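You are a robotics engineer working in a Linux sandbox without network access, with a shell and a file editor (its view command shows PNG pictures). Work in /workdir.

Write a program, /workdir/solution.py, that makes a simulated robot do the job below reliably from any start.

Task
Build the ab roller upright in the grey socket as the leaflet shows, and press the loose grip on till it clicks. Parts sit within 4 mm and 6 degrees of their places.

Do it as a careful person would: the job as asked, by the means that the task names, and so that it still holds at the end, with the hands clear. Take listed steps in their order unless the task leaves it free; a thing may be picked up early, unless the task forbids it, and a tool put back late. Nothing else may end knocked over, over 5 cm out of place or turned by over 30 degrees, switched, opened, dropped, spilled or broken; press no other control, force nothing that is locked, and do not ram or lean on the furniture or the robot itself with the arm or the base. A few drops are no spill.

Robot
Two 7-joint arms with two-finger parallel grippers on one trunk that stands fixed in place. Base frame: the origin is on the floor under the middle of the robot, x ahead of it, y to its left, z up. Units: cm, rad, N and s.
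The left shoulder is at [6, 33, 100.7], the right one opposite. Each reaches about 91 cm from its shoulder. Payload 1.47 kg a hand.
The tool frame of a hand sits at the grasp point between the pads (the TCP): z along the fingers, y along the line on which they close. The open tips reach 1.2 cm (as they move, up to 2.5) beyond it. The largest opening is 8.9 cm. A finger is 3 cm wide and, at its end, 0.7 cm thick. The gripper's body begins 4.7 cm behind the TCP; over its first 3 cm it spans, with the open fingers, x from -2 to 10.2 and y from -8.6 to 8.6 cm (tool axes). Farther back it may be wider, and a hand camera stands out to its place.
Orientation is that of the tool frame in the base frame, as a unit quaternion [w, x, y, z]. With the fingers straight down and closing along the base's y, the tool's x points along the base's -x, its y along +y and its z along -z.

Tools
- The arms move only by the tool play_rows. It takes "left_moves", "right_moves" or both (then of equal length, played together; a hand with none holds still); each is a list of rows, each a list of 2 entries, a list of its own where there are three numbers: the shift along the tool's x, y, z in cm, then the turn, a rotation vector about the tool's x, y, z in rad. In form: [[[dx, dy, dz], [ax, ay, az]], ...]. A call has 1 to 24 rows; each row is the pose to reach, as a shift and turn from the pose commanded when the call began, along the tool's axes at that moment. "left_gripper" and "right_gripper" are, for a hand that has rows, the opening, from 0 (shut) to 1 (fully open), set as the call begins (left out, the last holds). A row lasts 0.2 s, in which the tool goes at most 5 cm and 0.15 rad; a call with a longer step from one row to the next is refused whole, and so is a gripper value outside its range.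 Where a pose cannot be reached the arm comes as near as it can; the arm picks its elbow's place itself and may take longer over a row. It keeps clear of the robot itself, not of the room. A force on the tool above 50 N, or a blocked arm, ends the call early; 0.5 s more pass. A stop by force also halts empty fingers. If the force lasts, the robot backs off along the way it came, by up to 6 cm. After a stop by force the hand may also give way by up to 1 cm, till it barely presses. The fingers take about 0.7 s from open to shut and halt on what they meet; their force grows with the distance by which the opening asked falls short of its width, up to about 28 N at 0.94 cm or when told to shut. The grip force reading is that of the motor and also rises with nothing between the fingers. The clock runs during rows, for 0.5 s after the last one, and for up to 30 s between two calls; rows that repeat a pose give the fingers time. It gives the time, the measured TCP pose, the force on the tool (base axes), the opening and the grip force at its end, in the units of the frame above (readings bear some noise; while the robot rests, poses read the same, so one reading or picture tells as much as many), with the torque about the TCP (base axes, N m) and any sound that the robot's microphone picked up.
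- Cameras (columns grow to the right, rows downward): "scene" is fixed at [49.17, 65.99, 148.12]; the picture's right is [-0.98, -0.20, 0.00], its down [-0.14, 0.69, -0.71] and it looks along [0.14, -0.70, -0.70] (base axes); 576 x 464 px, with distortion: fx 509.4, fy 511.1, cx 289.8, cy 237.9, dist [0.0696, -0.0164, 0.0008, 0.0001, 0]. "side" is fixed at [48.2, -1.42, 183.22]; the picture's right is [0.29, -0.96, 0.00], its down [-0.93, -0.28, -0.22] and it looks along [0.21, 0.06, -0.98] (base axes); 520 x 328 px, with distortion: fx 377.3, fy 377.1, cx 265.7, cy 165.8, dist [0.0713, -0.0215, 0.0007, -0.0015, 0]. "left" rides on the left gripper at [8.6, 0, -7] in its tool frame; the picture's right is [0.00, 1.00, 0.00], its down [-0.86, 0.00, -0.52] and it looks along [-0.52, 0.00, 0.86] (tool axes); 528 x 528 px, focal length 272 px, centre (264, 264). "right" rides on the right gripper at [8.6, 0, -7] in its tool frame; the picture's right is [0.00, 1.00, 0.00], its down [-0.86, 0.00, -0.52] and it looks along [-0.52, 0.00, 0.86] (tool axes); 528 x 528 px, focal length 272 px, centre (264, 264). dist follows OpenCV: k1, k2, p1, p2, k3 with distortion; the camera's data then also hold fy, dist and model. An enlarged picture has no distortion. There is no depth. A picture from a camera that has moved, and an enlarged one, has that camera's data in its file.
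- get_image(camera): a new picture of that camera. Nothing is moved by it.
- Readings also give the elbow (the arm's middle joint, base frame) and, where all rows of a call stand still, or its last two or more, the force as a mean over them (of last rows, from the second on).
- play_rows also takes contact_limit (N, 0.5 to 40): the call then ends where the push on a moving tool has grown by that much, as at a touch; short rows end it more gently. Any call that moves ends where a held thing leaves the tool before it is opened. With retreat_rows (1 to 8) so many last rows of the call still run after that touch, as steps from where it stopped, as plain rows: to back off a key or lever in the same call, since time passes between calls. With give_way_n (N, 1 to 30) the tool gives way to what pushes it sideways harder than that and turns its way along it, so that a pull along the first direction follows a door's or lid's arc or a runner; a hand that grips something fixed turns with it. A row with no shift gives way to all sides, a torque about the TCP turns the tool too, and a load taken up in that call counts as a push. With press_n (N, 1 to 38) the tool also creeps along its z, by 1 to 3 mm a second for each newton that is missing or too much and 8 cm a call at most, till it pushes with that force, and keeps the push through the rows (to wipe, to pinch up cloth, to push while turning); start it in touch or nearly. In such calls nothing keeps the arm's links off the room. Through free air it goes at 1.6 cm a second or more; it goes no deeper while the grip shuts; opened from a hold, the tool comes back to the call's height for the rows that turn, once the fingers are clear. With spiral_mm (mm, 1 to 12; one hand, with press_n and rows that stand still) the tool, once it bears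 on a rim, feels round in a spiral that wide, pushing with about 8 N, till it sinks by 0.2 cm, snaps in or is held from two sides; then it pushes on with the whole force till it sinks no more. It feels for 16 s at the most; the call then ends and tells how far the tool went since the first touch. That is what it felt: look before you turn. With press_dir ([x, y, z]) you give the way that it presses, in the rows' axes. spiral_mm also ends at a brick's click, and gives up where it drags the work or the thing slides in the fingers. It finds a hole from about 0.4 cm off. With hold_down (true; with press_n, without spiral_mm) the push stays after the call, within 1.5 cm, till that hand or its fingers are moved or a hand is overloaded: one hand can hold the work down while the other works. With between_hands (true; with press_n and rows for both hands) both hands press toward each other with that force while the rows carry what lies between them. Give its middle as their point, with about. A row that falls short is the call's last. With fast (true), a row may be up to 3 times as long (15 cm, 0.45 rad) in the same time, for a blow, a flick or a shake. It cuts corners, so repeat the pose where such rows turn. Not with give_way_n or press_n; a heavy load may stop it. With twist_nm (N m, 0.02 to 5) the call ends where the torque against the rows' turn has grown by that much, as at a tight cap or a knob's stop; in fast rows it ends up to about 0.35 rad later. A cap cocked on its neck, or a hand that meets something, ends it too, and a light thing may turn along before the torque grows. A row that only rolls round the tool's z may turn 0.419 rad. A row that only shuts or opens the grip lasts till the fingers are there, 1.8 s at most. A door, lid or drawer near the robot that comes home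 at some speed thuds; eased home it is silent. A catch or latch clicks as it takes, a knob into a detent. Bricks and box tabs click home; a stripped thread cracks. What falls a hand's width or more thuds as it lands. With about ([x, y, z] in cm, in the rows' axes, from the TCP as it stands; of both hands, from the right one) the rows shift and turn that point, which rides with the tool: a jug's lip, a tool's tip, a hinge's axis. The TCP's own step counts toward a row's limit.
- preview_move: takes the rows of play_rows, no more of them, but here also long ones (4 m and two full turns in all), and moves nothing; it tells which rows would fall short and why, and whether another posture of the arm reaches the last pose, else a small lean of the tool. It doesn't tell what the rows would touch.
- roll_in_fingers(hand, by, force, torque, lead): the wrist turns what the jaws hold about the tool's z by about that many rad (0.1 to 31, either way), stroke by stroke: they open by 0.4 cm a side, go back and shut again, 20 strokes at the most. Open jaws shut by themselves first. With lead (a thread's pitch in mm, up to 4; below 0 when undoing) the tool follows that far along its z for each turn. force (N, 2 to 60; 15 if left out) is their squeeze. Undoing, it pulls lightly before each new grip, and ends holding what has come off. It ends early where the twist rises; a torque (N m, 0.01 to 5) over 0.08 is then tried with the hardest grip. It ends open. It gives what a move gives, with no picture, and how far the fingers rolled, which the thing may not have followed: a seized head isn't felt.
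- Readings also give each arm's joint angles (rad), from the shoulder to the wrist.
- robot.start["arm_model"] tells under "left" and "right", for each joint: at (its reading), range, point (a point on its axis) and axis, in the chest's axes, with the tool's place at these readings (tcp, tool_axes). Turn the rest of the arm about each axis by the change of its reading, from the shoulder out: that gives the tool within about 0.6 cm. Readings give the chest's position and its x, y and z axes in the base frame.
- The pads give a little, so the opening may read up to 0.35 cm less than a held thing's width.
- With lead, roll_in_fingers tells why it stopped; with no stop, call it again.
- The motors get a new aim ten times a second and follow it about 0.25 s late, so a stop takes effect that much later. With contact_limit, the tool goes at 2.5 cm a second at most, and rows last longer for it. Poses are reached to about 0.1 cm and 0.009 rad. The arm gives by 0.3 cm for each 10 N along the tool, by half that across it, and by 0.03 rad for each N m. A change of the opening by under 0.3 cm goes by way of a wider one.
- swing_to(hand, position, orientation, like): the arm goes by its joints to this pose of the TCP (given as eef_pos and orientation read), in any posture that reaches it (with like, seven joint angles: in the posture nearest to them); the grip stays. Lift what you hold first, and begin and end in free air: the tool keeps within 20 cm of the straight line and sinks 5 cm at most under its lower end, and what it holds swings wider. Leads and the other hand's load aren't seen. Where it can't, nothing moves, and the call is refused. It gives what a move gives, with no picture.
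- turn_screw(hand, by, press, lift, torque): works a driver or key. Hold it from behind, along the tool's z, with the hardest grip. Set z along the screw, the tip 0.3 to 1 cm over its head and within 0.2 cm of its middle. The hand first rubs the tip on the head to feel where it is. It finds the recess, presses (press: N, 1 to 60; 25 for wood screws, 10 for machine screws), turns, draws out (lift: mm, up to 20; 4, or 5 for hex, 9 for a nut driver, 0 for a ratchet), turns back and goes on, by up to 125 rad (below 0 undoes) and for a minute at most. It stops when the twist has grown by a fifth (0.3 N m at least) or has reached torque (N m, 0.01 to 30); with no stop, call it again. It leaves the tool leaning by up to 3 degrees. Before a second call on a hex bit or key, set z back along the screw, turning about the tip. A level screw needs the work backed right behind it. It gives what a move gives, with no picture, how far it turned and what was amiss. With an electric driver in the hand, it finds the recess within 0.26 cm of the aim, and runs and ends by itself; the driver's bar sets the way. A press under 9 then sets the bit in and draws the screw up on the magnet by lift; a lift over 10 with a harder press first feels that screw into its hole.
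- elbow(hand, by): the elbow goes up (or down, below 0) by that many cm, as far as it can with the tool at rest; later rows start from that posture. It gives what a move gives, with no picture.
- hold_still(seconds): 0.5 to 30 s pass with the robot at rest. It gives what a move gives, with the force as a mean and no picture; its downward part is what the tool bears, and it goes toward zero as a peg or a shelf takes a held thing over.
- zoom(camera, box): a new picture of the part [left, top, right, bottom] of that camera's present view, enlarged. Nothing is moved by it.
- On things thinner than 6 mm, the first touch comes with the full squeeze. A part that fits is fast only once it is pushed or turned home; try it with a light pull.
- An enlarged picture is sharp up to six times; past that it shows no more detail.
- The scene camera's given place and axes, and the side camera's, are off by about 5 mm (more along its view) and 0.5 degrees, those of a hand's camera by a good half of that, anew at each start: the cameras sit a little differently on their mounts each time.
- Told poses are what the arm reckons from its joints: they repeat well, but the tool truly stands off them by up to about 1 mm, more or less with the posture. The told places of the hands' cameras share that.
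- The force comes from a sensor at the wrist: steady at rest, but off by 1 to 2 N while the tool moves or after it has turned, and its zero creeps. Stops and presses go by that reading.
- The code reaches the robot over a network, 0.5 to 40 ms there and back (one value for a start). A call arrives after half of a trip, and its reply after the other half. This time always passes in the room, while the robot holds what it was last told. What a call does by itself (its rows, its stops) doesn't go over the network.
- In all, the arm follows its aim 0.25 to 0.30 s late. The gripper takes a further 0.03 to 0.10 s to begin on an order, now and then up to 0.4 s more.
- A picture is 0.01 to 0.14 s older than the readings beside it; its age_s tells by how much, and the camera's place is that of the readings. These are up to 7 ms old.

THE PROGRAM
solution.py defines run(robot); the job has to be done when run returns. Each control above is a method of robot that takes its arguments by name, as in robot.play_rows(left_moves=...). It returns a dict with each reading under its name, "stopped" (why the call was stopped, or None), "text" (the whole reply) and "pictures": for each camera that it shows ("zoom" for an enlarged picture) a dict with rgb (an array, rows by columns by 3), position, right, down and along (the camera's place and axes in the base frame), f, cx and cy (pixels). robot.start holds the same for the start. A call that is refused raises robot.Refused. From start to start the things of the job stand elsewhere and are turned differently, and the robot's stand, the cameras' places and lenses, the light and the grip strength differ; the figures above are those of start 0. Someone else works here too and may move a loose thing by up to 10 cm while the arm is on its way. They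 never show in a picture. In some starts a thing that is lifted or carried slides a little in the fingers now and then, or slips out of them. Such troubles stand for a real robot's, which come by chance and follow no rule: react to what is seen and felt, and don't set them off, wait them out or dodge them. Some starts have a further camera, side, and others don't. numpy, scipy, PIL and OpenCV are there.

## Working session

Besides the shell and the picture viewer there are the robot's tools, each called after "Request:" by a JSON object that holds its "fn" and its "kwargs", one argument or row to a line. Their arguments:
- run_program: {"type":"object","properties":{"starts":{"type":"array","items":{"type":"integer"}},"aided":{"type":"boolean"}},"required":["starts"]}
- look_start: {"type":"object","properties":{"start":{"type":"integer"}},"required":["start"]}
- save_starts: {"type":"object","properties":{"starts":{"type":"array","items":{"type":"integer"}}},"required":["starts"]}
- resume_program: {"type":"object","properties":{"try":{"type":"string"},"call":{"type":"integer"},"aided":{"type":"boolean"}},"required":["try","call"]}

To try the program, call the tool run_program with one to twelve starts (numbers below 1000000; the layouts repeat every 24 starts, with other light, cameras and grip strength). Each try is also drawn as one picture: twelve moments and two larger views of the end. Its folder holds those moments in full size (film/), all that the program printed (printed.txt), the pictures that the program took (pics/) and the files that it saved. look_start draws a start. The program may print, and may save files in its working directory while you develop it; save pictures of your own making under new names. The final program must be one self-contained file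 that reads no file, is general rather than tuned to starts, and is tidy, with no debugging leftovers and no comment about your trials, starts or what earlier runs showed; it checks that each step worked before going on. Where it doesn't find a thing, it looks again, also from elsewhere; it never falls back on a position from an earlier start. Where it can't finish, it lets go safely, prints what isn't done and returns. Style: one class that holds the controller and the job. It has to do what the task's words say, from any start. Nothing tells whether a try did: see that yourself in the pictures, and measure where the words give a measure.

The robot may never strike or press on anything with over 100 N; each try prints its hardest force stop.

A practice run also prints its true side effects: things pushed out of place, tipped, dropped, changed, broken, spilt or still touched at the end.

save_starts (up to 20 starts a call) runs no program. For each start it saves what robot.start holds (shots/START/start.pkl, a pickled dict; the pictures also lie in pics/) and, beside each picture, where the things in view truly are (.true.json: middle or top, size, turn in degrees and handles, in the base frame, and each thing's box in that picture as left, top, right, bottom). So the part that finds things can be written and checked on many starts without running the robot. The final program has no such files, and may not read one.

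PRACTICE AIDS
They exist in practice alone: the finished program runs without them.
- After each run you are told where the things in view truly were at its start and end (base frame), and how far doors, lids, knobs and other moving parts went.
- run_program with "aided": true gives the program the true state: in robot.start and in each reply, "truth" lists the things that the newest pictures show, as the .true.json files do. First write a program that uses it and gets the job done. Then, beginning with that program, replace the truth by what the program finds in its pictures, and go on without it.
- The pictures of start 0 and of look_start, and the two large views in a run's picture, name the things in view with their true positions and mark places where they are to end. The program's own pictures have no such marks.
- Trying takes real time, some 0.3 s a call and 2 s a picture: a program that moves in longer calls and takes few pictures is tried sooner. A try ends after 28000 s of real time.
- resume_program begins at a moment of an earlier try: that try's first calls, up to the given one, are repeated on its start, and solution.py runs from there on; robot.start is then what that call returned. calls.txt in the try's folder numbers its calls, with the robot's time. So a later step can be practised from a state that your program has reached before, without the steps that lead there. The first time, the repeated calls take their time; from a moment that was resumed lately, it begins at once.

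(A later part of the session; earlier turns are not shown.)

Request:
{"fn": "run_program", "kwargs": {
  "starts": [48000,72025,96050,120075,144100,168125,192150,216175,240200,264225,288250,312275]
}}

```text
start 48000: the program ran to its end; ended at 438 s after 324 calls; force stops 0; side effects: none; picture: runs/039_start48000/film.png
truly, at the start (base frame, cm): roller axle middle [55.4, 19.6, 77.5], turned 2.0 degrees; spacer ring middle [56.7, -18.0, 74.5], turned -51.0 degrees; roller wheel middle [73.7, 14.3, 75.5], turned -157.0 degrees; roller wheel middle [75.7, -24.6, 75.5], turned -41.0 degrees; spacer ring middle [54.3, -25.4, 74.5], turned -73.0 degrees; roller grip middle [54.2, -41.6, 79.2], turned -93.0 degrees; axle rest middle [55.4, 21.6, 75.7], turned -88.0 degrees
truly, at the end (base frame, cm): roller axle middle [71.0, -6.0, 88.5], turned -26.0 degrees; spacer ring middle [71.0, -6.0, 86.5], turned -44.0 degrees; roller wheel middle [71.0, -6.0, 91.5], turned -163.0 degrees; roller wheel middle [71.0, -6.0, 88.5], turned -89.0 degrees; spacer ring middle [71.0, -6.0, 93.5], turned -59.0 degrees; roller grip middle [71.0, -6.0, 99.3], turned -61.0 degrees; axle rest middle [55.3, 21.7, 75.7], turned -88.0 degrees
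Trouble: the wheel is no longer where it was.
Done: the roller stands in its socket, and the grip has clicked.

start 72025: the program ran to its end; ended at 423 s after 311 calls; force stops 0; side effects: none; picture: runs/039_start72025/film.png
truly, at the start (base frame, cm): roller axle middle [54.4, 20.5, 77.5], turned -13.0 degrees; spacer ring middle [62.2, -10.2, 74.5], turned -34.0 degrees; roller wheel middle [75.3, 25.6, 75.5], turned -161.0 degrees; roller wheel middle [72.9, -27.5, 75.5], turned -5.0 degrees; spacer ring middle [57.5, -30.2, 74.5], turned -62.0 degrees; roller grip middle [54.2, -42.6, 79.2], turned -71.0 degrees; axle rest middle [54.9, 22.4, 75.7], turned -103.0 degrees
truly, at the end (base frame, cm): roller axle middle [71.0, -6.0, 88.5], turned -29.0 degrees; spacer ring middle [71.0, -6.0, 86.5], turned -27.0 degrees; roller wheel middle [71.0, -6.0, 91.5], turned -161.0 degrees; roller wheel middle [71.0, -6.0, 88.5], turned -18.0 degrees; spacer ring middle [71.0, -6.0, 93.5], turned -44.0 degrees; roller grip middle [71.0, -6.0, 99.3], turned -37.0 degrees; axle rest middle [54.9, 22.5, 75.7], turned -102.0 degrees
Done: the roller stands in its socket, and the grip has clicked.

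start 96050: the program ran to its end; ended at 420 s after 304 calls; force stops 0; side effects: none; picture: runs/039_start96050/film.png
truly, at the start (base frame, cm): roller axle middle [57.6, 25.0, 77.5], turned -10.0 degrees; spacer ring middle [61.7, -9.2, 74.5], turned -94.0 degrees; roller wheel middle [75.3, 24.3, 75.5], turned -148.0 degrees; roller wheel middle [75.9, -32.9, 75.5], turned -11.0 degrees; spacer ring middle [61.0, -19.7, 74.5], turned -9.0 degrees; roller grip middle [62.3, -40.4, 79.2], turned -87.0 degrees; axle rest middle [58.0, 27.0, 75.7], turned -100.0 degrees
truly, at the end (base frame, cm): roller axle middle [71.0, -6.0, 88.5], turned -29.0 degrees; spacer ring middle [71.0, -6.0, 86.5], turned -95.0 degrees; roller wheel middle [71.0, -6.0, 91.5], turned -164.0 degrees; roller wheel middle [71.0, -6.0, 88.5], turned -17.0 degrees; spacer ring middle [71.0, -6.0, 93.5], turned 1.0 degrees; roller grip middle [71.0, -6.0, 99.3], turned -57.0 degrees; axle rest middle [58.0, 27.0, 75.7], turned -100.0 degrees
Done: the roller stands in its socket, and the grip has clicked.

start 120075: the program ran to its end; ended at 499 s after 347 calls; force stops 0; side effects: none; picture: runs/039_start120075/film.png
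truly, at the start (base frame, cm): roller axle middle [56.2, 15.1, 77.5], turned 6.0 degrees; spacer ring middle [53.8, -22.3, 74.5], turned -73.0 degrees; roller wheel middle [73.1, 20.7, 75.5], turned -127.0 degrees; roller wheel middle [73.7, -26.6, 75.5], turned -25.0 degrees; spacer ring middle [54.2, -30.0, 74.5], turned -34.0 degrees; roller grip middle [54.7, -42.6, 79.2], turned -63.0 degrees; axle rest middle [56.0, 17.1, 75.7], turned -84.0 degrees
truly, at the end (base frame, cm): roller axle middle [71.0, -6.0, 88.5], turned -29.0 degrees; spacer ring middle [71.0, -6.0, 86.5], turned -63.0 degrees; roller wheel middle [71.0, -6.0, 91.5], turned -163.0 degrees; roller wheel middle [71.0, -6.0, 88.5], turned -18.0 degrees; spacer ring middle [71.0, -6.0, 93.5], turned -20.0 degrees; roller grip middle [71.0, -6.0, 99.3], turned -31.0 degrees; axle rest middle [55.9, 17.1, 75.7], turned -84.0 degrees
Trouble: the wheel is not in the fingers.
Trouble: the wheel is not in the fingers.
Done: the roller stands in its socket, and the grip has clicked.

start 144100: the program ran to its end; ended at 479 s after 354 calls; force stops 0; side effects: none; picture: runs/039_start144100/film.png
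truly, at the start (base frame, cm): roller axle middle [54.9, 13.3, 77.5], turned 8.0 degrees; spacer ring middle [54.2, -21.5, 74.5], turned -53.0 degrees; roller wheel middle [74.6, 17.1, 75.5], turned -114.0 degrees; roller wheel middle [75.9, -26.4, 75.5], turned -23.0 degrees; spacer ring middle [54.7, -30.8, 74.5], turned -42.0 degrees; roller grip middle [58.0, -37.9, 79.2], turned -84.0 degrees; axle rest middle [54.7, 15.3, 75.7], turned -82.0 degrees
truly, at the end (base frame, cm): roller axle middle [71.0, -6.0, 88.5], turned -29.0 degrees; spacer ring middle [71.0, -6.0, 86.5], turned -56.0 degrees; roller wheel middle [71.0, -6.0, 91.5], turned -90.0 degrees; roller wheel middle [71.0, -6.0, 88.5], turned -17.0 degrees; spacer ring middle [71.0, -6.0, 93.5], turned -18.0 degrees; roller grip middle [71.0, -6.0, 99.3], turned -55.0 degrees; axle rest middle [54.6, 15.3, 75.7], turned -82.0 degrees
Trouble: the ring is not in the fingers.
Trouble: the ring is not in the fingers.
Done: the roller stands in its socket, and the grip has clicked.

start 168125: the program ran to its end; ended at 403 s after 295 calls; force stops 0; side effects: none; picture: runs/039_start168125/film.png
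truly, at the start (base frame, cm): roller axle middle [57.7, 9.9, 77.5], turned -4.0 degrees; spacer ring middle [54.4, -15.7, 74.5], turned -36.0 degrees; roller wheel middle [76.3, 25.3, 75.5], turned -142.0 degrees; roller wheel middle [77.3, -27.3, 75.5], turned -38.0 degrees; spacer ring middle [61.4, -23.0, 74.5], turned -56.0 degrees; roller grip middle [62.6, -45.7, 79.2], turned -90.0 degrees; axle rest middle [57.9, 12.0, 75.7], turned -94.0 degrees
truly, at the end (base frame, cm): roller axle middle [71.0, -6.0, 88.5], turned -29.0 degrees; spacer ring middle [71.0, -6.0, 86.5], turned -34.0 degrees; roller wheel middle [71.1, -6.1, 91.5], turned -163.0 degrees; roller wheel middle [71.1, -6.0, 88.5], turned -18.0 degrees; spacer ring middle [71.0, -6.0, 93.5], turned -43.0 degrees; roller grip middle [71.0, -6.0, 99.3], turned -55.0 degrees; axle rest middle [57.9, 12.0, 75.7], turned -94.0 degrees
Done: the roller stands in its socket, and the grip has clicked.

start 192150: the program ran to its end; ended at 436 s after 322 calls; force stops 0; side effects: none; picture: runs/039_start192150/film.png
truly, at the start (base frame, cm): roller axle middle [56.7, 14.0, 77.5], turned -21.0 degrees; spacer ring middle [55.9, -23.6, 74.5], turned -92.0 degrees; roller wheel middle [76.9, 22.5, 75.5], turned -162.0 degrees; roller wheel middle [77.6, -33.9, 75.5], turned -20.0 degrees; spacer ring middle [61.1, -32.1, 74.5], turned -37.0 degrees; roller grip middle [52.9, -43.2, 79.2], turned -115.0 degrees; axle rest middle [57.5, 15.9, 75.7], turned -111.0 degrees
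truly, at the end (base frame, cm): roller axle middle [71.0, -6.0, 88.5], turned -29.0 degrees; spacer ring middle [71.0, -6.0, 93.5], turned -75.0 degrees; roller wheel middle [71.0, -6.0, 91.5], turned -160.0 degrees; roller wheel middle [71.0, -6.0, 88.5], turned -17.0 degrees; spacer ring middle [71.0, -6.0, 86.5], turned -15.0 degrees; roller grip middle [71.0, -6.0, 99.3], turned -80.0 degrees; axle rest middle [57.4, 15.9, 75.7], turned -110.0 degrees
Trouble: the ring is no longer where it was.
Done: the roller stands in its socket, and the grip has clicked.

start 216175: the program ran to its end; ended at 420 s after 304 calls; force stops 0; side effects: none; picture: runs/039_start216175/film.png
truly, at the start (base frame, cm): roller axle middle [55.0, 20.2, 77.5], turned 9.0 degrees; spacer ring middle [58.3, -22.7, 74.5], turned -29.0 degrees; roller wheel middle [73.0, 18.7, 75.5], turned -163.0 degrees; roller wheel middle [76.6, -32.7, 75.5], turned -17.0 degrees; spacer ring middle [53.8, -32.8, 74.5], turned -51.0 degrees; roller grip middle [68.9, -46.5, 79.2], turned -88.0 degrees
truly, at the end (base frame, cm): roller axle middle [71.0, -6.0, 88.5], turned -27.0 degrees; spacer ring middle [71.0, -6.1, 86.5], turned -19.0 degrees; roller wheel middle [71.0, -6.1, 88.5], turned -160.0 degrees; roller wheel middle [71.0, -6.0, 91.5], turned -17.0 degrees; spacer ring middle [71.0, -6.0, 93.5], turned -29.0 degrees; roller grip middle [71.0, -6.0, 99.3], turned -52.0 degrees; axle rest middle [54.8, 22.2, 75.7], turned -82.0 degrees
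Done: the roller stands in its socket, and the grip has clicked.

start 240200: the program ran to its end; ended at 421 s after 293 calls; force stops 0; side effects: none; picture: runs/039_start240200/film.png
truly, at the start (base frame, cm): roller axle middle [55.9, 11.1, 77.5], turned 10.0 degrees; spacer ring middle [61.0, -21.8, 74.5], turned -24.0 degrees; roller wheel middle [74.8, 20.1, 75.5], turned -123.0 degrees; roller wheel middle [76.1, -27.1, 75.5], turned -28.0 degrees; spacer ring middle [59.6, -31.4, 74.5], turned -72.0 degrees; roller grip middle [53.8, -42.2, 79.2], turned -104.0 degrees; axle rest middle [55.6, 13.1, 75.7], turned -80.0 degrees
truly, at the end (base frame, cm): roller axle middle [70.9, -6.0, 88.5], turned -28.0 degrees; spacer ring middle [71.0, -6.0, 86.5], turned -13.0 degrees; roller wheel middle [71.0, -6.0, 91.5], turned -162.0 degrees; roller wheel middle [71.0, -6.0, 88.5], turned -18.0 degrees; spacer ring middle [71.0, -6.0, 93.5], turned -51.0 degrees; roller grip middle [70.9, -6.0, 99.3], turned -70.0 degrees; axle rest middle [55.6, 13.1, 75.7], turned -80.0 degrees
Done: the roller stands in its socket, and the grip has clicked.

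start 264225: the program ran to its end; ended at 422 s after 302 calls; force stops 0; side effects: none; picture: runs/039_start264225/film.png
truly, at the start (base frame, cm): roller axle middle [54.8, 15.7, 77.5], turned 6.0 degrees; spacer ring middle [53.9, -12.4, 74.5], turned -62.0 degrees; roller wheel middle [76.0, 19.0, 75.5], turned -153.0 degrees; roller wheel middle [74.5, -23.7, 75.5], turned -64.0 degrees; spacer ring middle [52.5, -25.2, 74.5], turned -40.0 degrees; roller grip middle [63.9, -44.4, 79.2], turned -62.0 degrees; axle rest middle [54.6, 17.7, 75.7], turned -84.0 degrees
truly, at the end (base frame, cm): roller axle middle [71.0, -5.9, 88.5], turned -27.0 degrees; spacer ring middle [71.0, -6.0, 86.5], turned -63.0 degrees; roller wheel middle [71.0, -5.9, 91.5], turned -163.0 degrees; roller wheel middle [71.0, -6.0, 88.5], turned -91.0 degrees; spacer ring middle [70.9, -6.0, 93.5], turned -26.0 degrees; roller grip middle [71.0, -5.9, 99.3], turned -27.0 degrees; axle rest middle [54.6, 17.7, 75.7], turned -84.0 degrees
Done: the roller stands in its socket, and the grip has clicked.

start 288250: the program ran to its end; ended at 422 s after 306 calls; force stops 0; side effects: none; picture: runs/039_start288250/film.png
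truly, at the start (base frame, cm): roller axle middle [56.0, 19.7, 77.5], turned -11.0 degrees; spacer ring middle [54.7, -20.4, 74.5], turned -57.0 degrees; roller wheel middle [76.0, 25.2, 75.5], turned -164.0 degrees; roller wheel middle [75.9, -29.8, 75.5], turned -28.0 degrees; spacer ring middle [54.3, -27.2, 74.5], turned -51.0 degrees; roller grip middle [62.3, -44.9, 79.2], turned -68.0 degrees; axle rest middle [56.5, 21.7, 75.7], turned -101.0 degrees
truly, at the end (base frame, cm): roller axle middle [71.0, -6.0, 88.5], turned -25.0 degrees; spacer ring middle [71.0, -6.0, 86.5], turned -50.0 degrees; roller wheel middle [71.0, -6.0, 91.5], turned -162.0 degrees; roller wheel middle [71.0, -6.0, 88.5], turned -17.0 degrees; spacer ring middle [71.0, -6.0, 93.5], turned -35.0 degrees; roller grip middle [71.0, -6.0, 99.3], turned -32.0 degrees; axle rest middle [56.4, 21.7, 75.7], turned -101.0 degrees
Done: the roller stands in its socket, and the grip has clicked.

start 312275: the program ran to its end; ended at 449 s after 319 calls; force stops 0; side effects: none; picture: runs/039_start312275/film.png
truly, at the start (base frame, cm): roller axle middle [54.4, 22.3, 77.5], turned -7.0 degrees; spacer ring middle [58.4, -19.6, 74.5], turned -91.0 degrees; roller wheel middle [73.7, 17.6, 75.5], turned -162.0 degrees; roller wheel middle [72.5, -24.2, 75.5], turned -16.0 degrees; spacer ring middle [52.9, -30.5, 74.5], turned -39.0 degrees; roller grip middle [69.9, -39.3, 79.2], turned -108.0 degrees; axle rest middle [54.7, 24.3, 75.7], turned -97.0 degrees
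truly, at the end (base frame, cm): roller axle middle [71.0, -6.0, 88.5], turned -26.0 degrees; spacer ring middle [71.0, -5.9, 86.5], turned -83.0 degrees; roller wheel middle [71.0, -6.0, 88.5], turned -161.0 degrees; roller wheel middle [71.0, -5.9, 91.5], turned -18.0 degrees; spacer ring middle [71.0, -5.9, 93.5], turned -20.0 degrees; roller grip middle [71.0, -6.0, 99.3], turned -79.0 degrees; axle rest middle [54.6, 24.3, 75.7], turned -97.0 degrees
Trouble: the wheel is no longer where it was.
Done: the roller stands in its socket, and the grip has clicked.
```

```bash
cd /workdir && cmp solution.py dev/main.py && echo same && wc -l solution.py && grep -nE "open\(|truth|pickle|imwrite|np\.save|aided" solution.py; grep -nE "^class |^def |^import |^from " solution.py; ls runs | tail -14
```

```text
same
1455 solution.py
8:from contextlib import suppress
9:from itertools import chain, product
10:from types import SimpleNamespace as Bag
12:import cv2
13:import numpy as np
14:from numpy.linalg import inv, norm
15:from scipy.spatial import cKDTree
16:from scipy.spatial.transform import Rotation
64:def unit(v):
69:def rotation(vector):
73:def rotation_vector(matrix):
77:def wrap(angle, period=2 * np.pi):
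81:def heading(angle):
86:def azimuth(v):
90:def make_pose(at, axes=np.eye(3)):
96:def carry(pose, points):
100:def shifted(pose, by):
104:def turned(pose, vector, about):
109:def distance(a, b):
113:def slant(pose):
118:def leaning(toward, lean):
125:def between(poses, step, turn=0.11):
138:def forward(arm, joints):
149:def inverse(arm, pose, joints=None):
168:def next_posture(arm, pose, joints):
180:def plan_swings(arm, way, joints):
191:def steadiness(joints):
196:def suits_rows(postures):
202:def fingertip(opening):
207:def hand_boxes(opening):
219:def box_corners(boxes):
223:def box_distance(boxes, points):
231:def behind_boxes(boxes, eye, points):
240:def segment_distance(a, b, points):
245:def over_table(point):
249:def headroom(points):
255:def block(low, high):
260:def tube(radius, low, high):
278:def surface(part):
282:def flipped(part):
287:def middle(part):
292:def same_part(a, b):
299:def make_view(picture, pose, gain):
316:def project(view, points):
321:def on_level(view, pixels, z):
328:def sample(image, pixels):
333:def shows(view, colour, pixels):
337:def visible(view, points):
346:def patches(view, mask, z, least):
359:def lengthwise(patch):
363:def edge_normals(points, tangents, outward, eye):
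368:def revolved_outline(profile, eye, glossy):
408:def outline(kind, eye):
428:def find_edges(view, colour, points, normals, reach):
449:def fit(views, kind, pose, shift=3.0, turn=0.5, frame=None, reach=1.0):
492:def best_fit(view, kind, guesses, shift, turn, frame):
504:def spun(part, angle):
509:def with_spokes(view, wheel):
517:def with_upper_spokes(view, wheel, below):
533:def fit_disc(views, kind, at, floor):
558:def lying_pose(at, direction):
563:def rod_contrast(view, axle):
573:def find_plates(view):
583:def fit_red(view, points, floor):
595:def find_parts(view, region, floor, with_axle):
617:def silhouette(view, clouds):
628:class RollerBuilder:
1454:def run(robot):
038_start1222
038_start1223
039_start120075
039_start144100
039_start168125
039_start192150
039_start216175
039_start240200
039_start264225
039_start288250
039_start312275
039_start48000
039_start72025
039_start96050
```

View /workdir/runs/039_start120075/film.png

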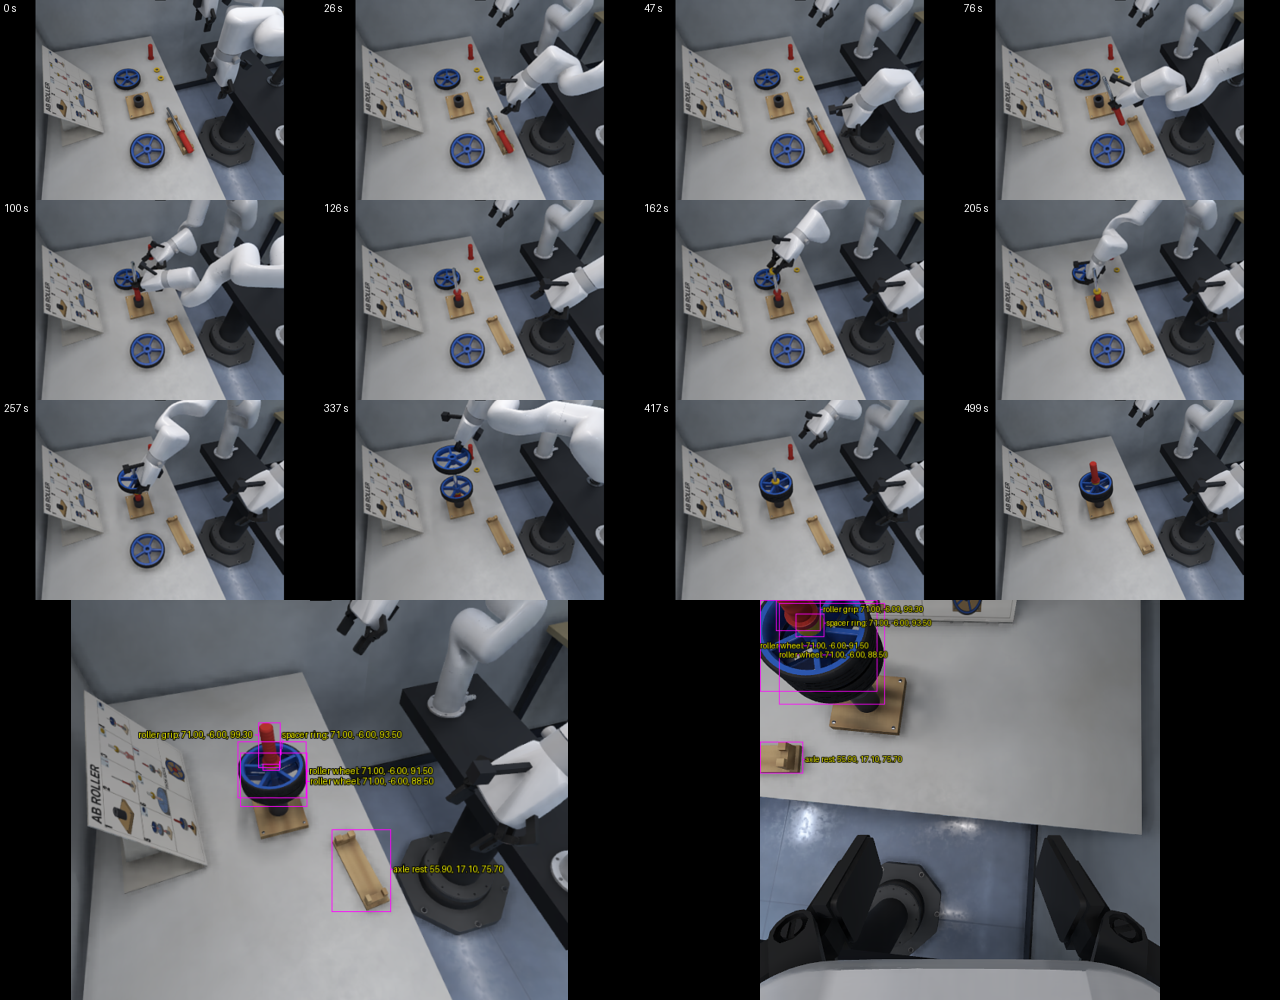

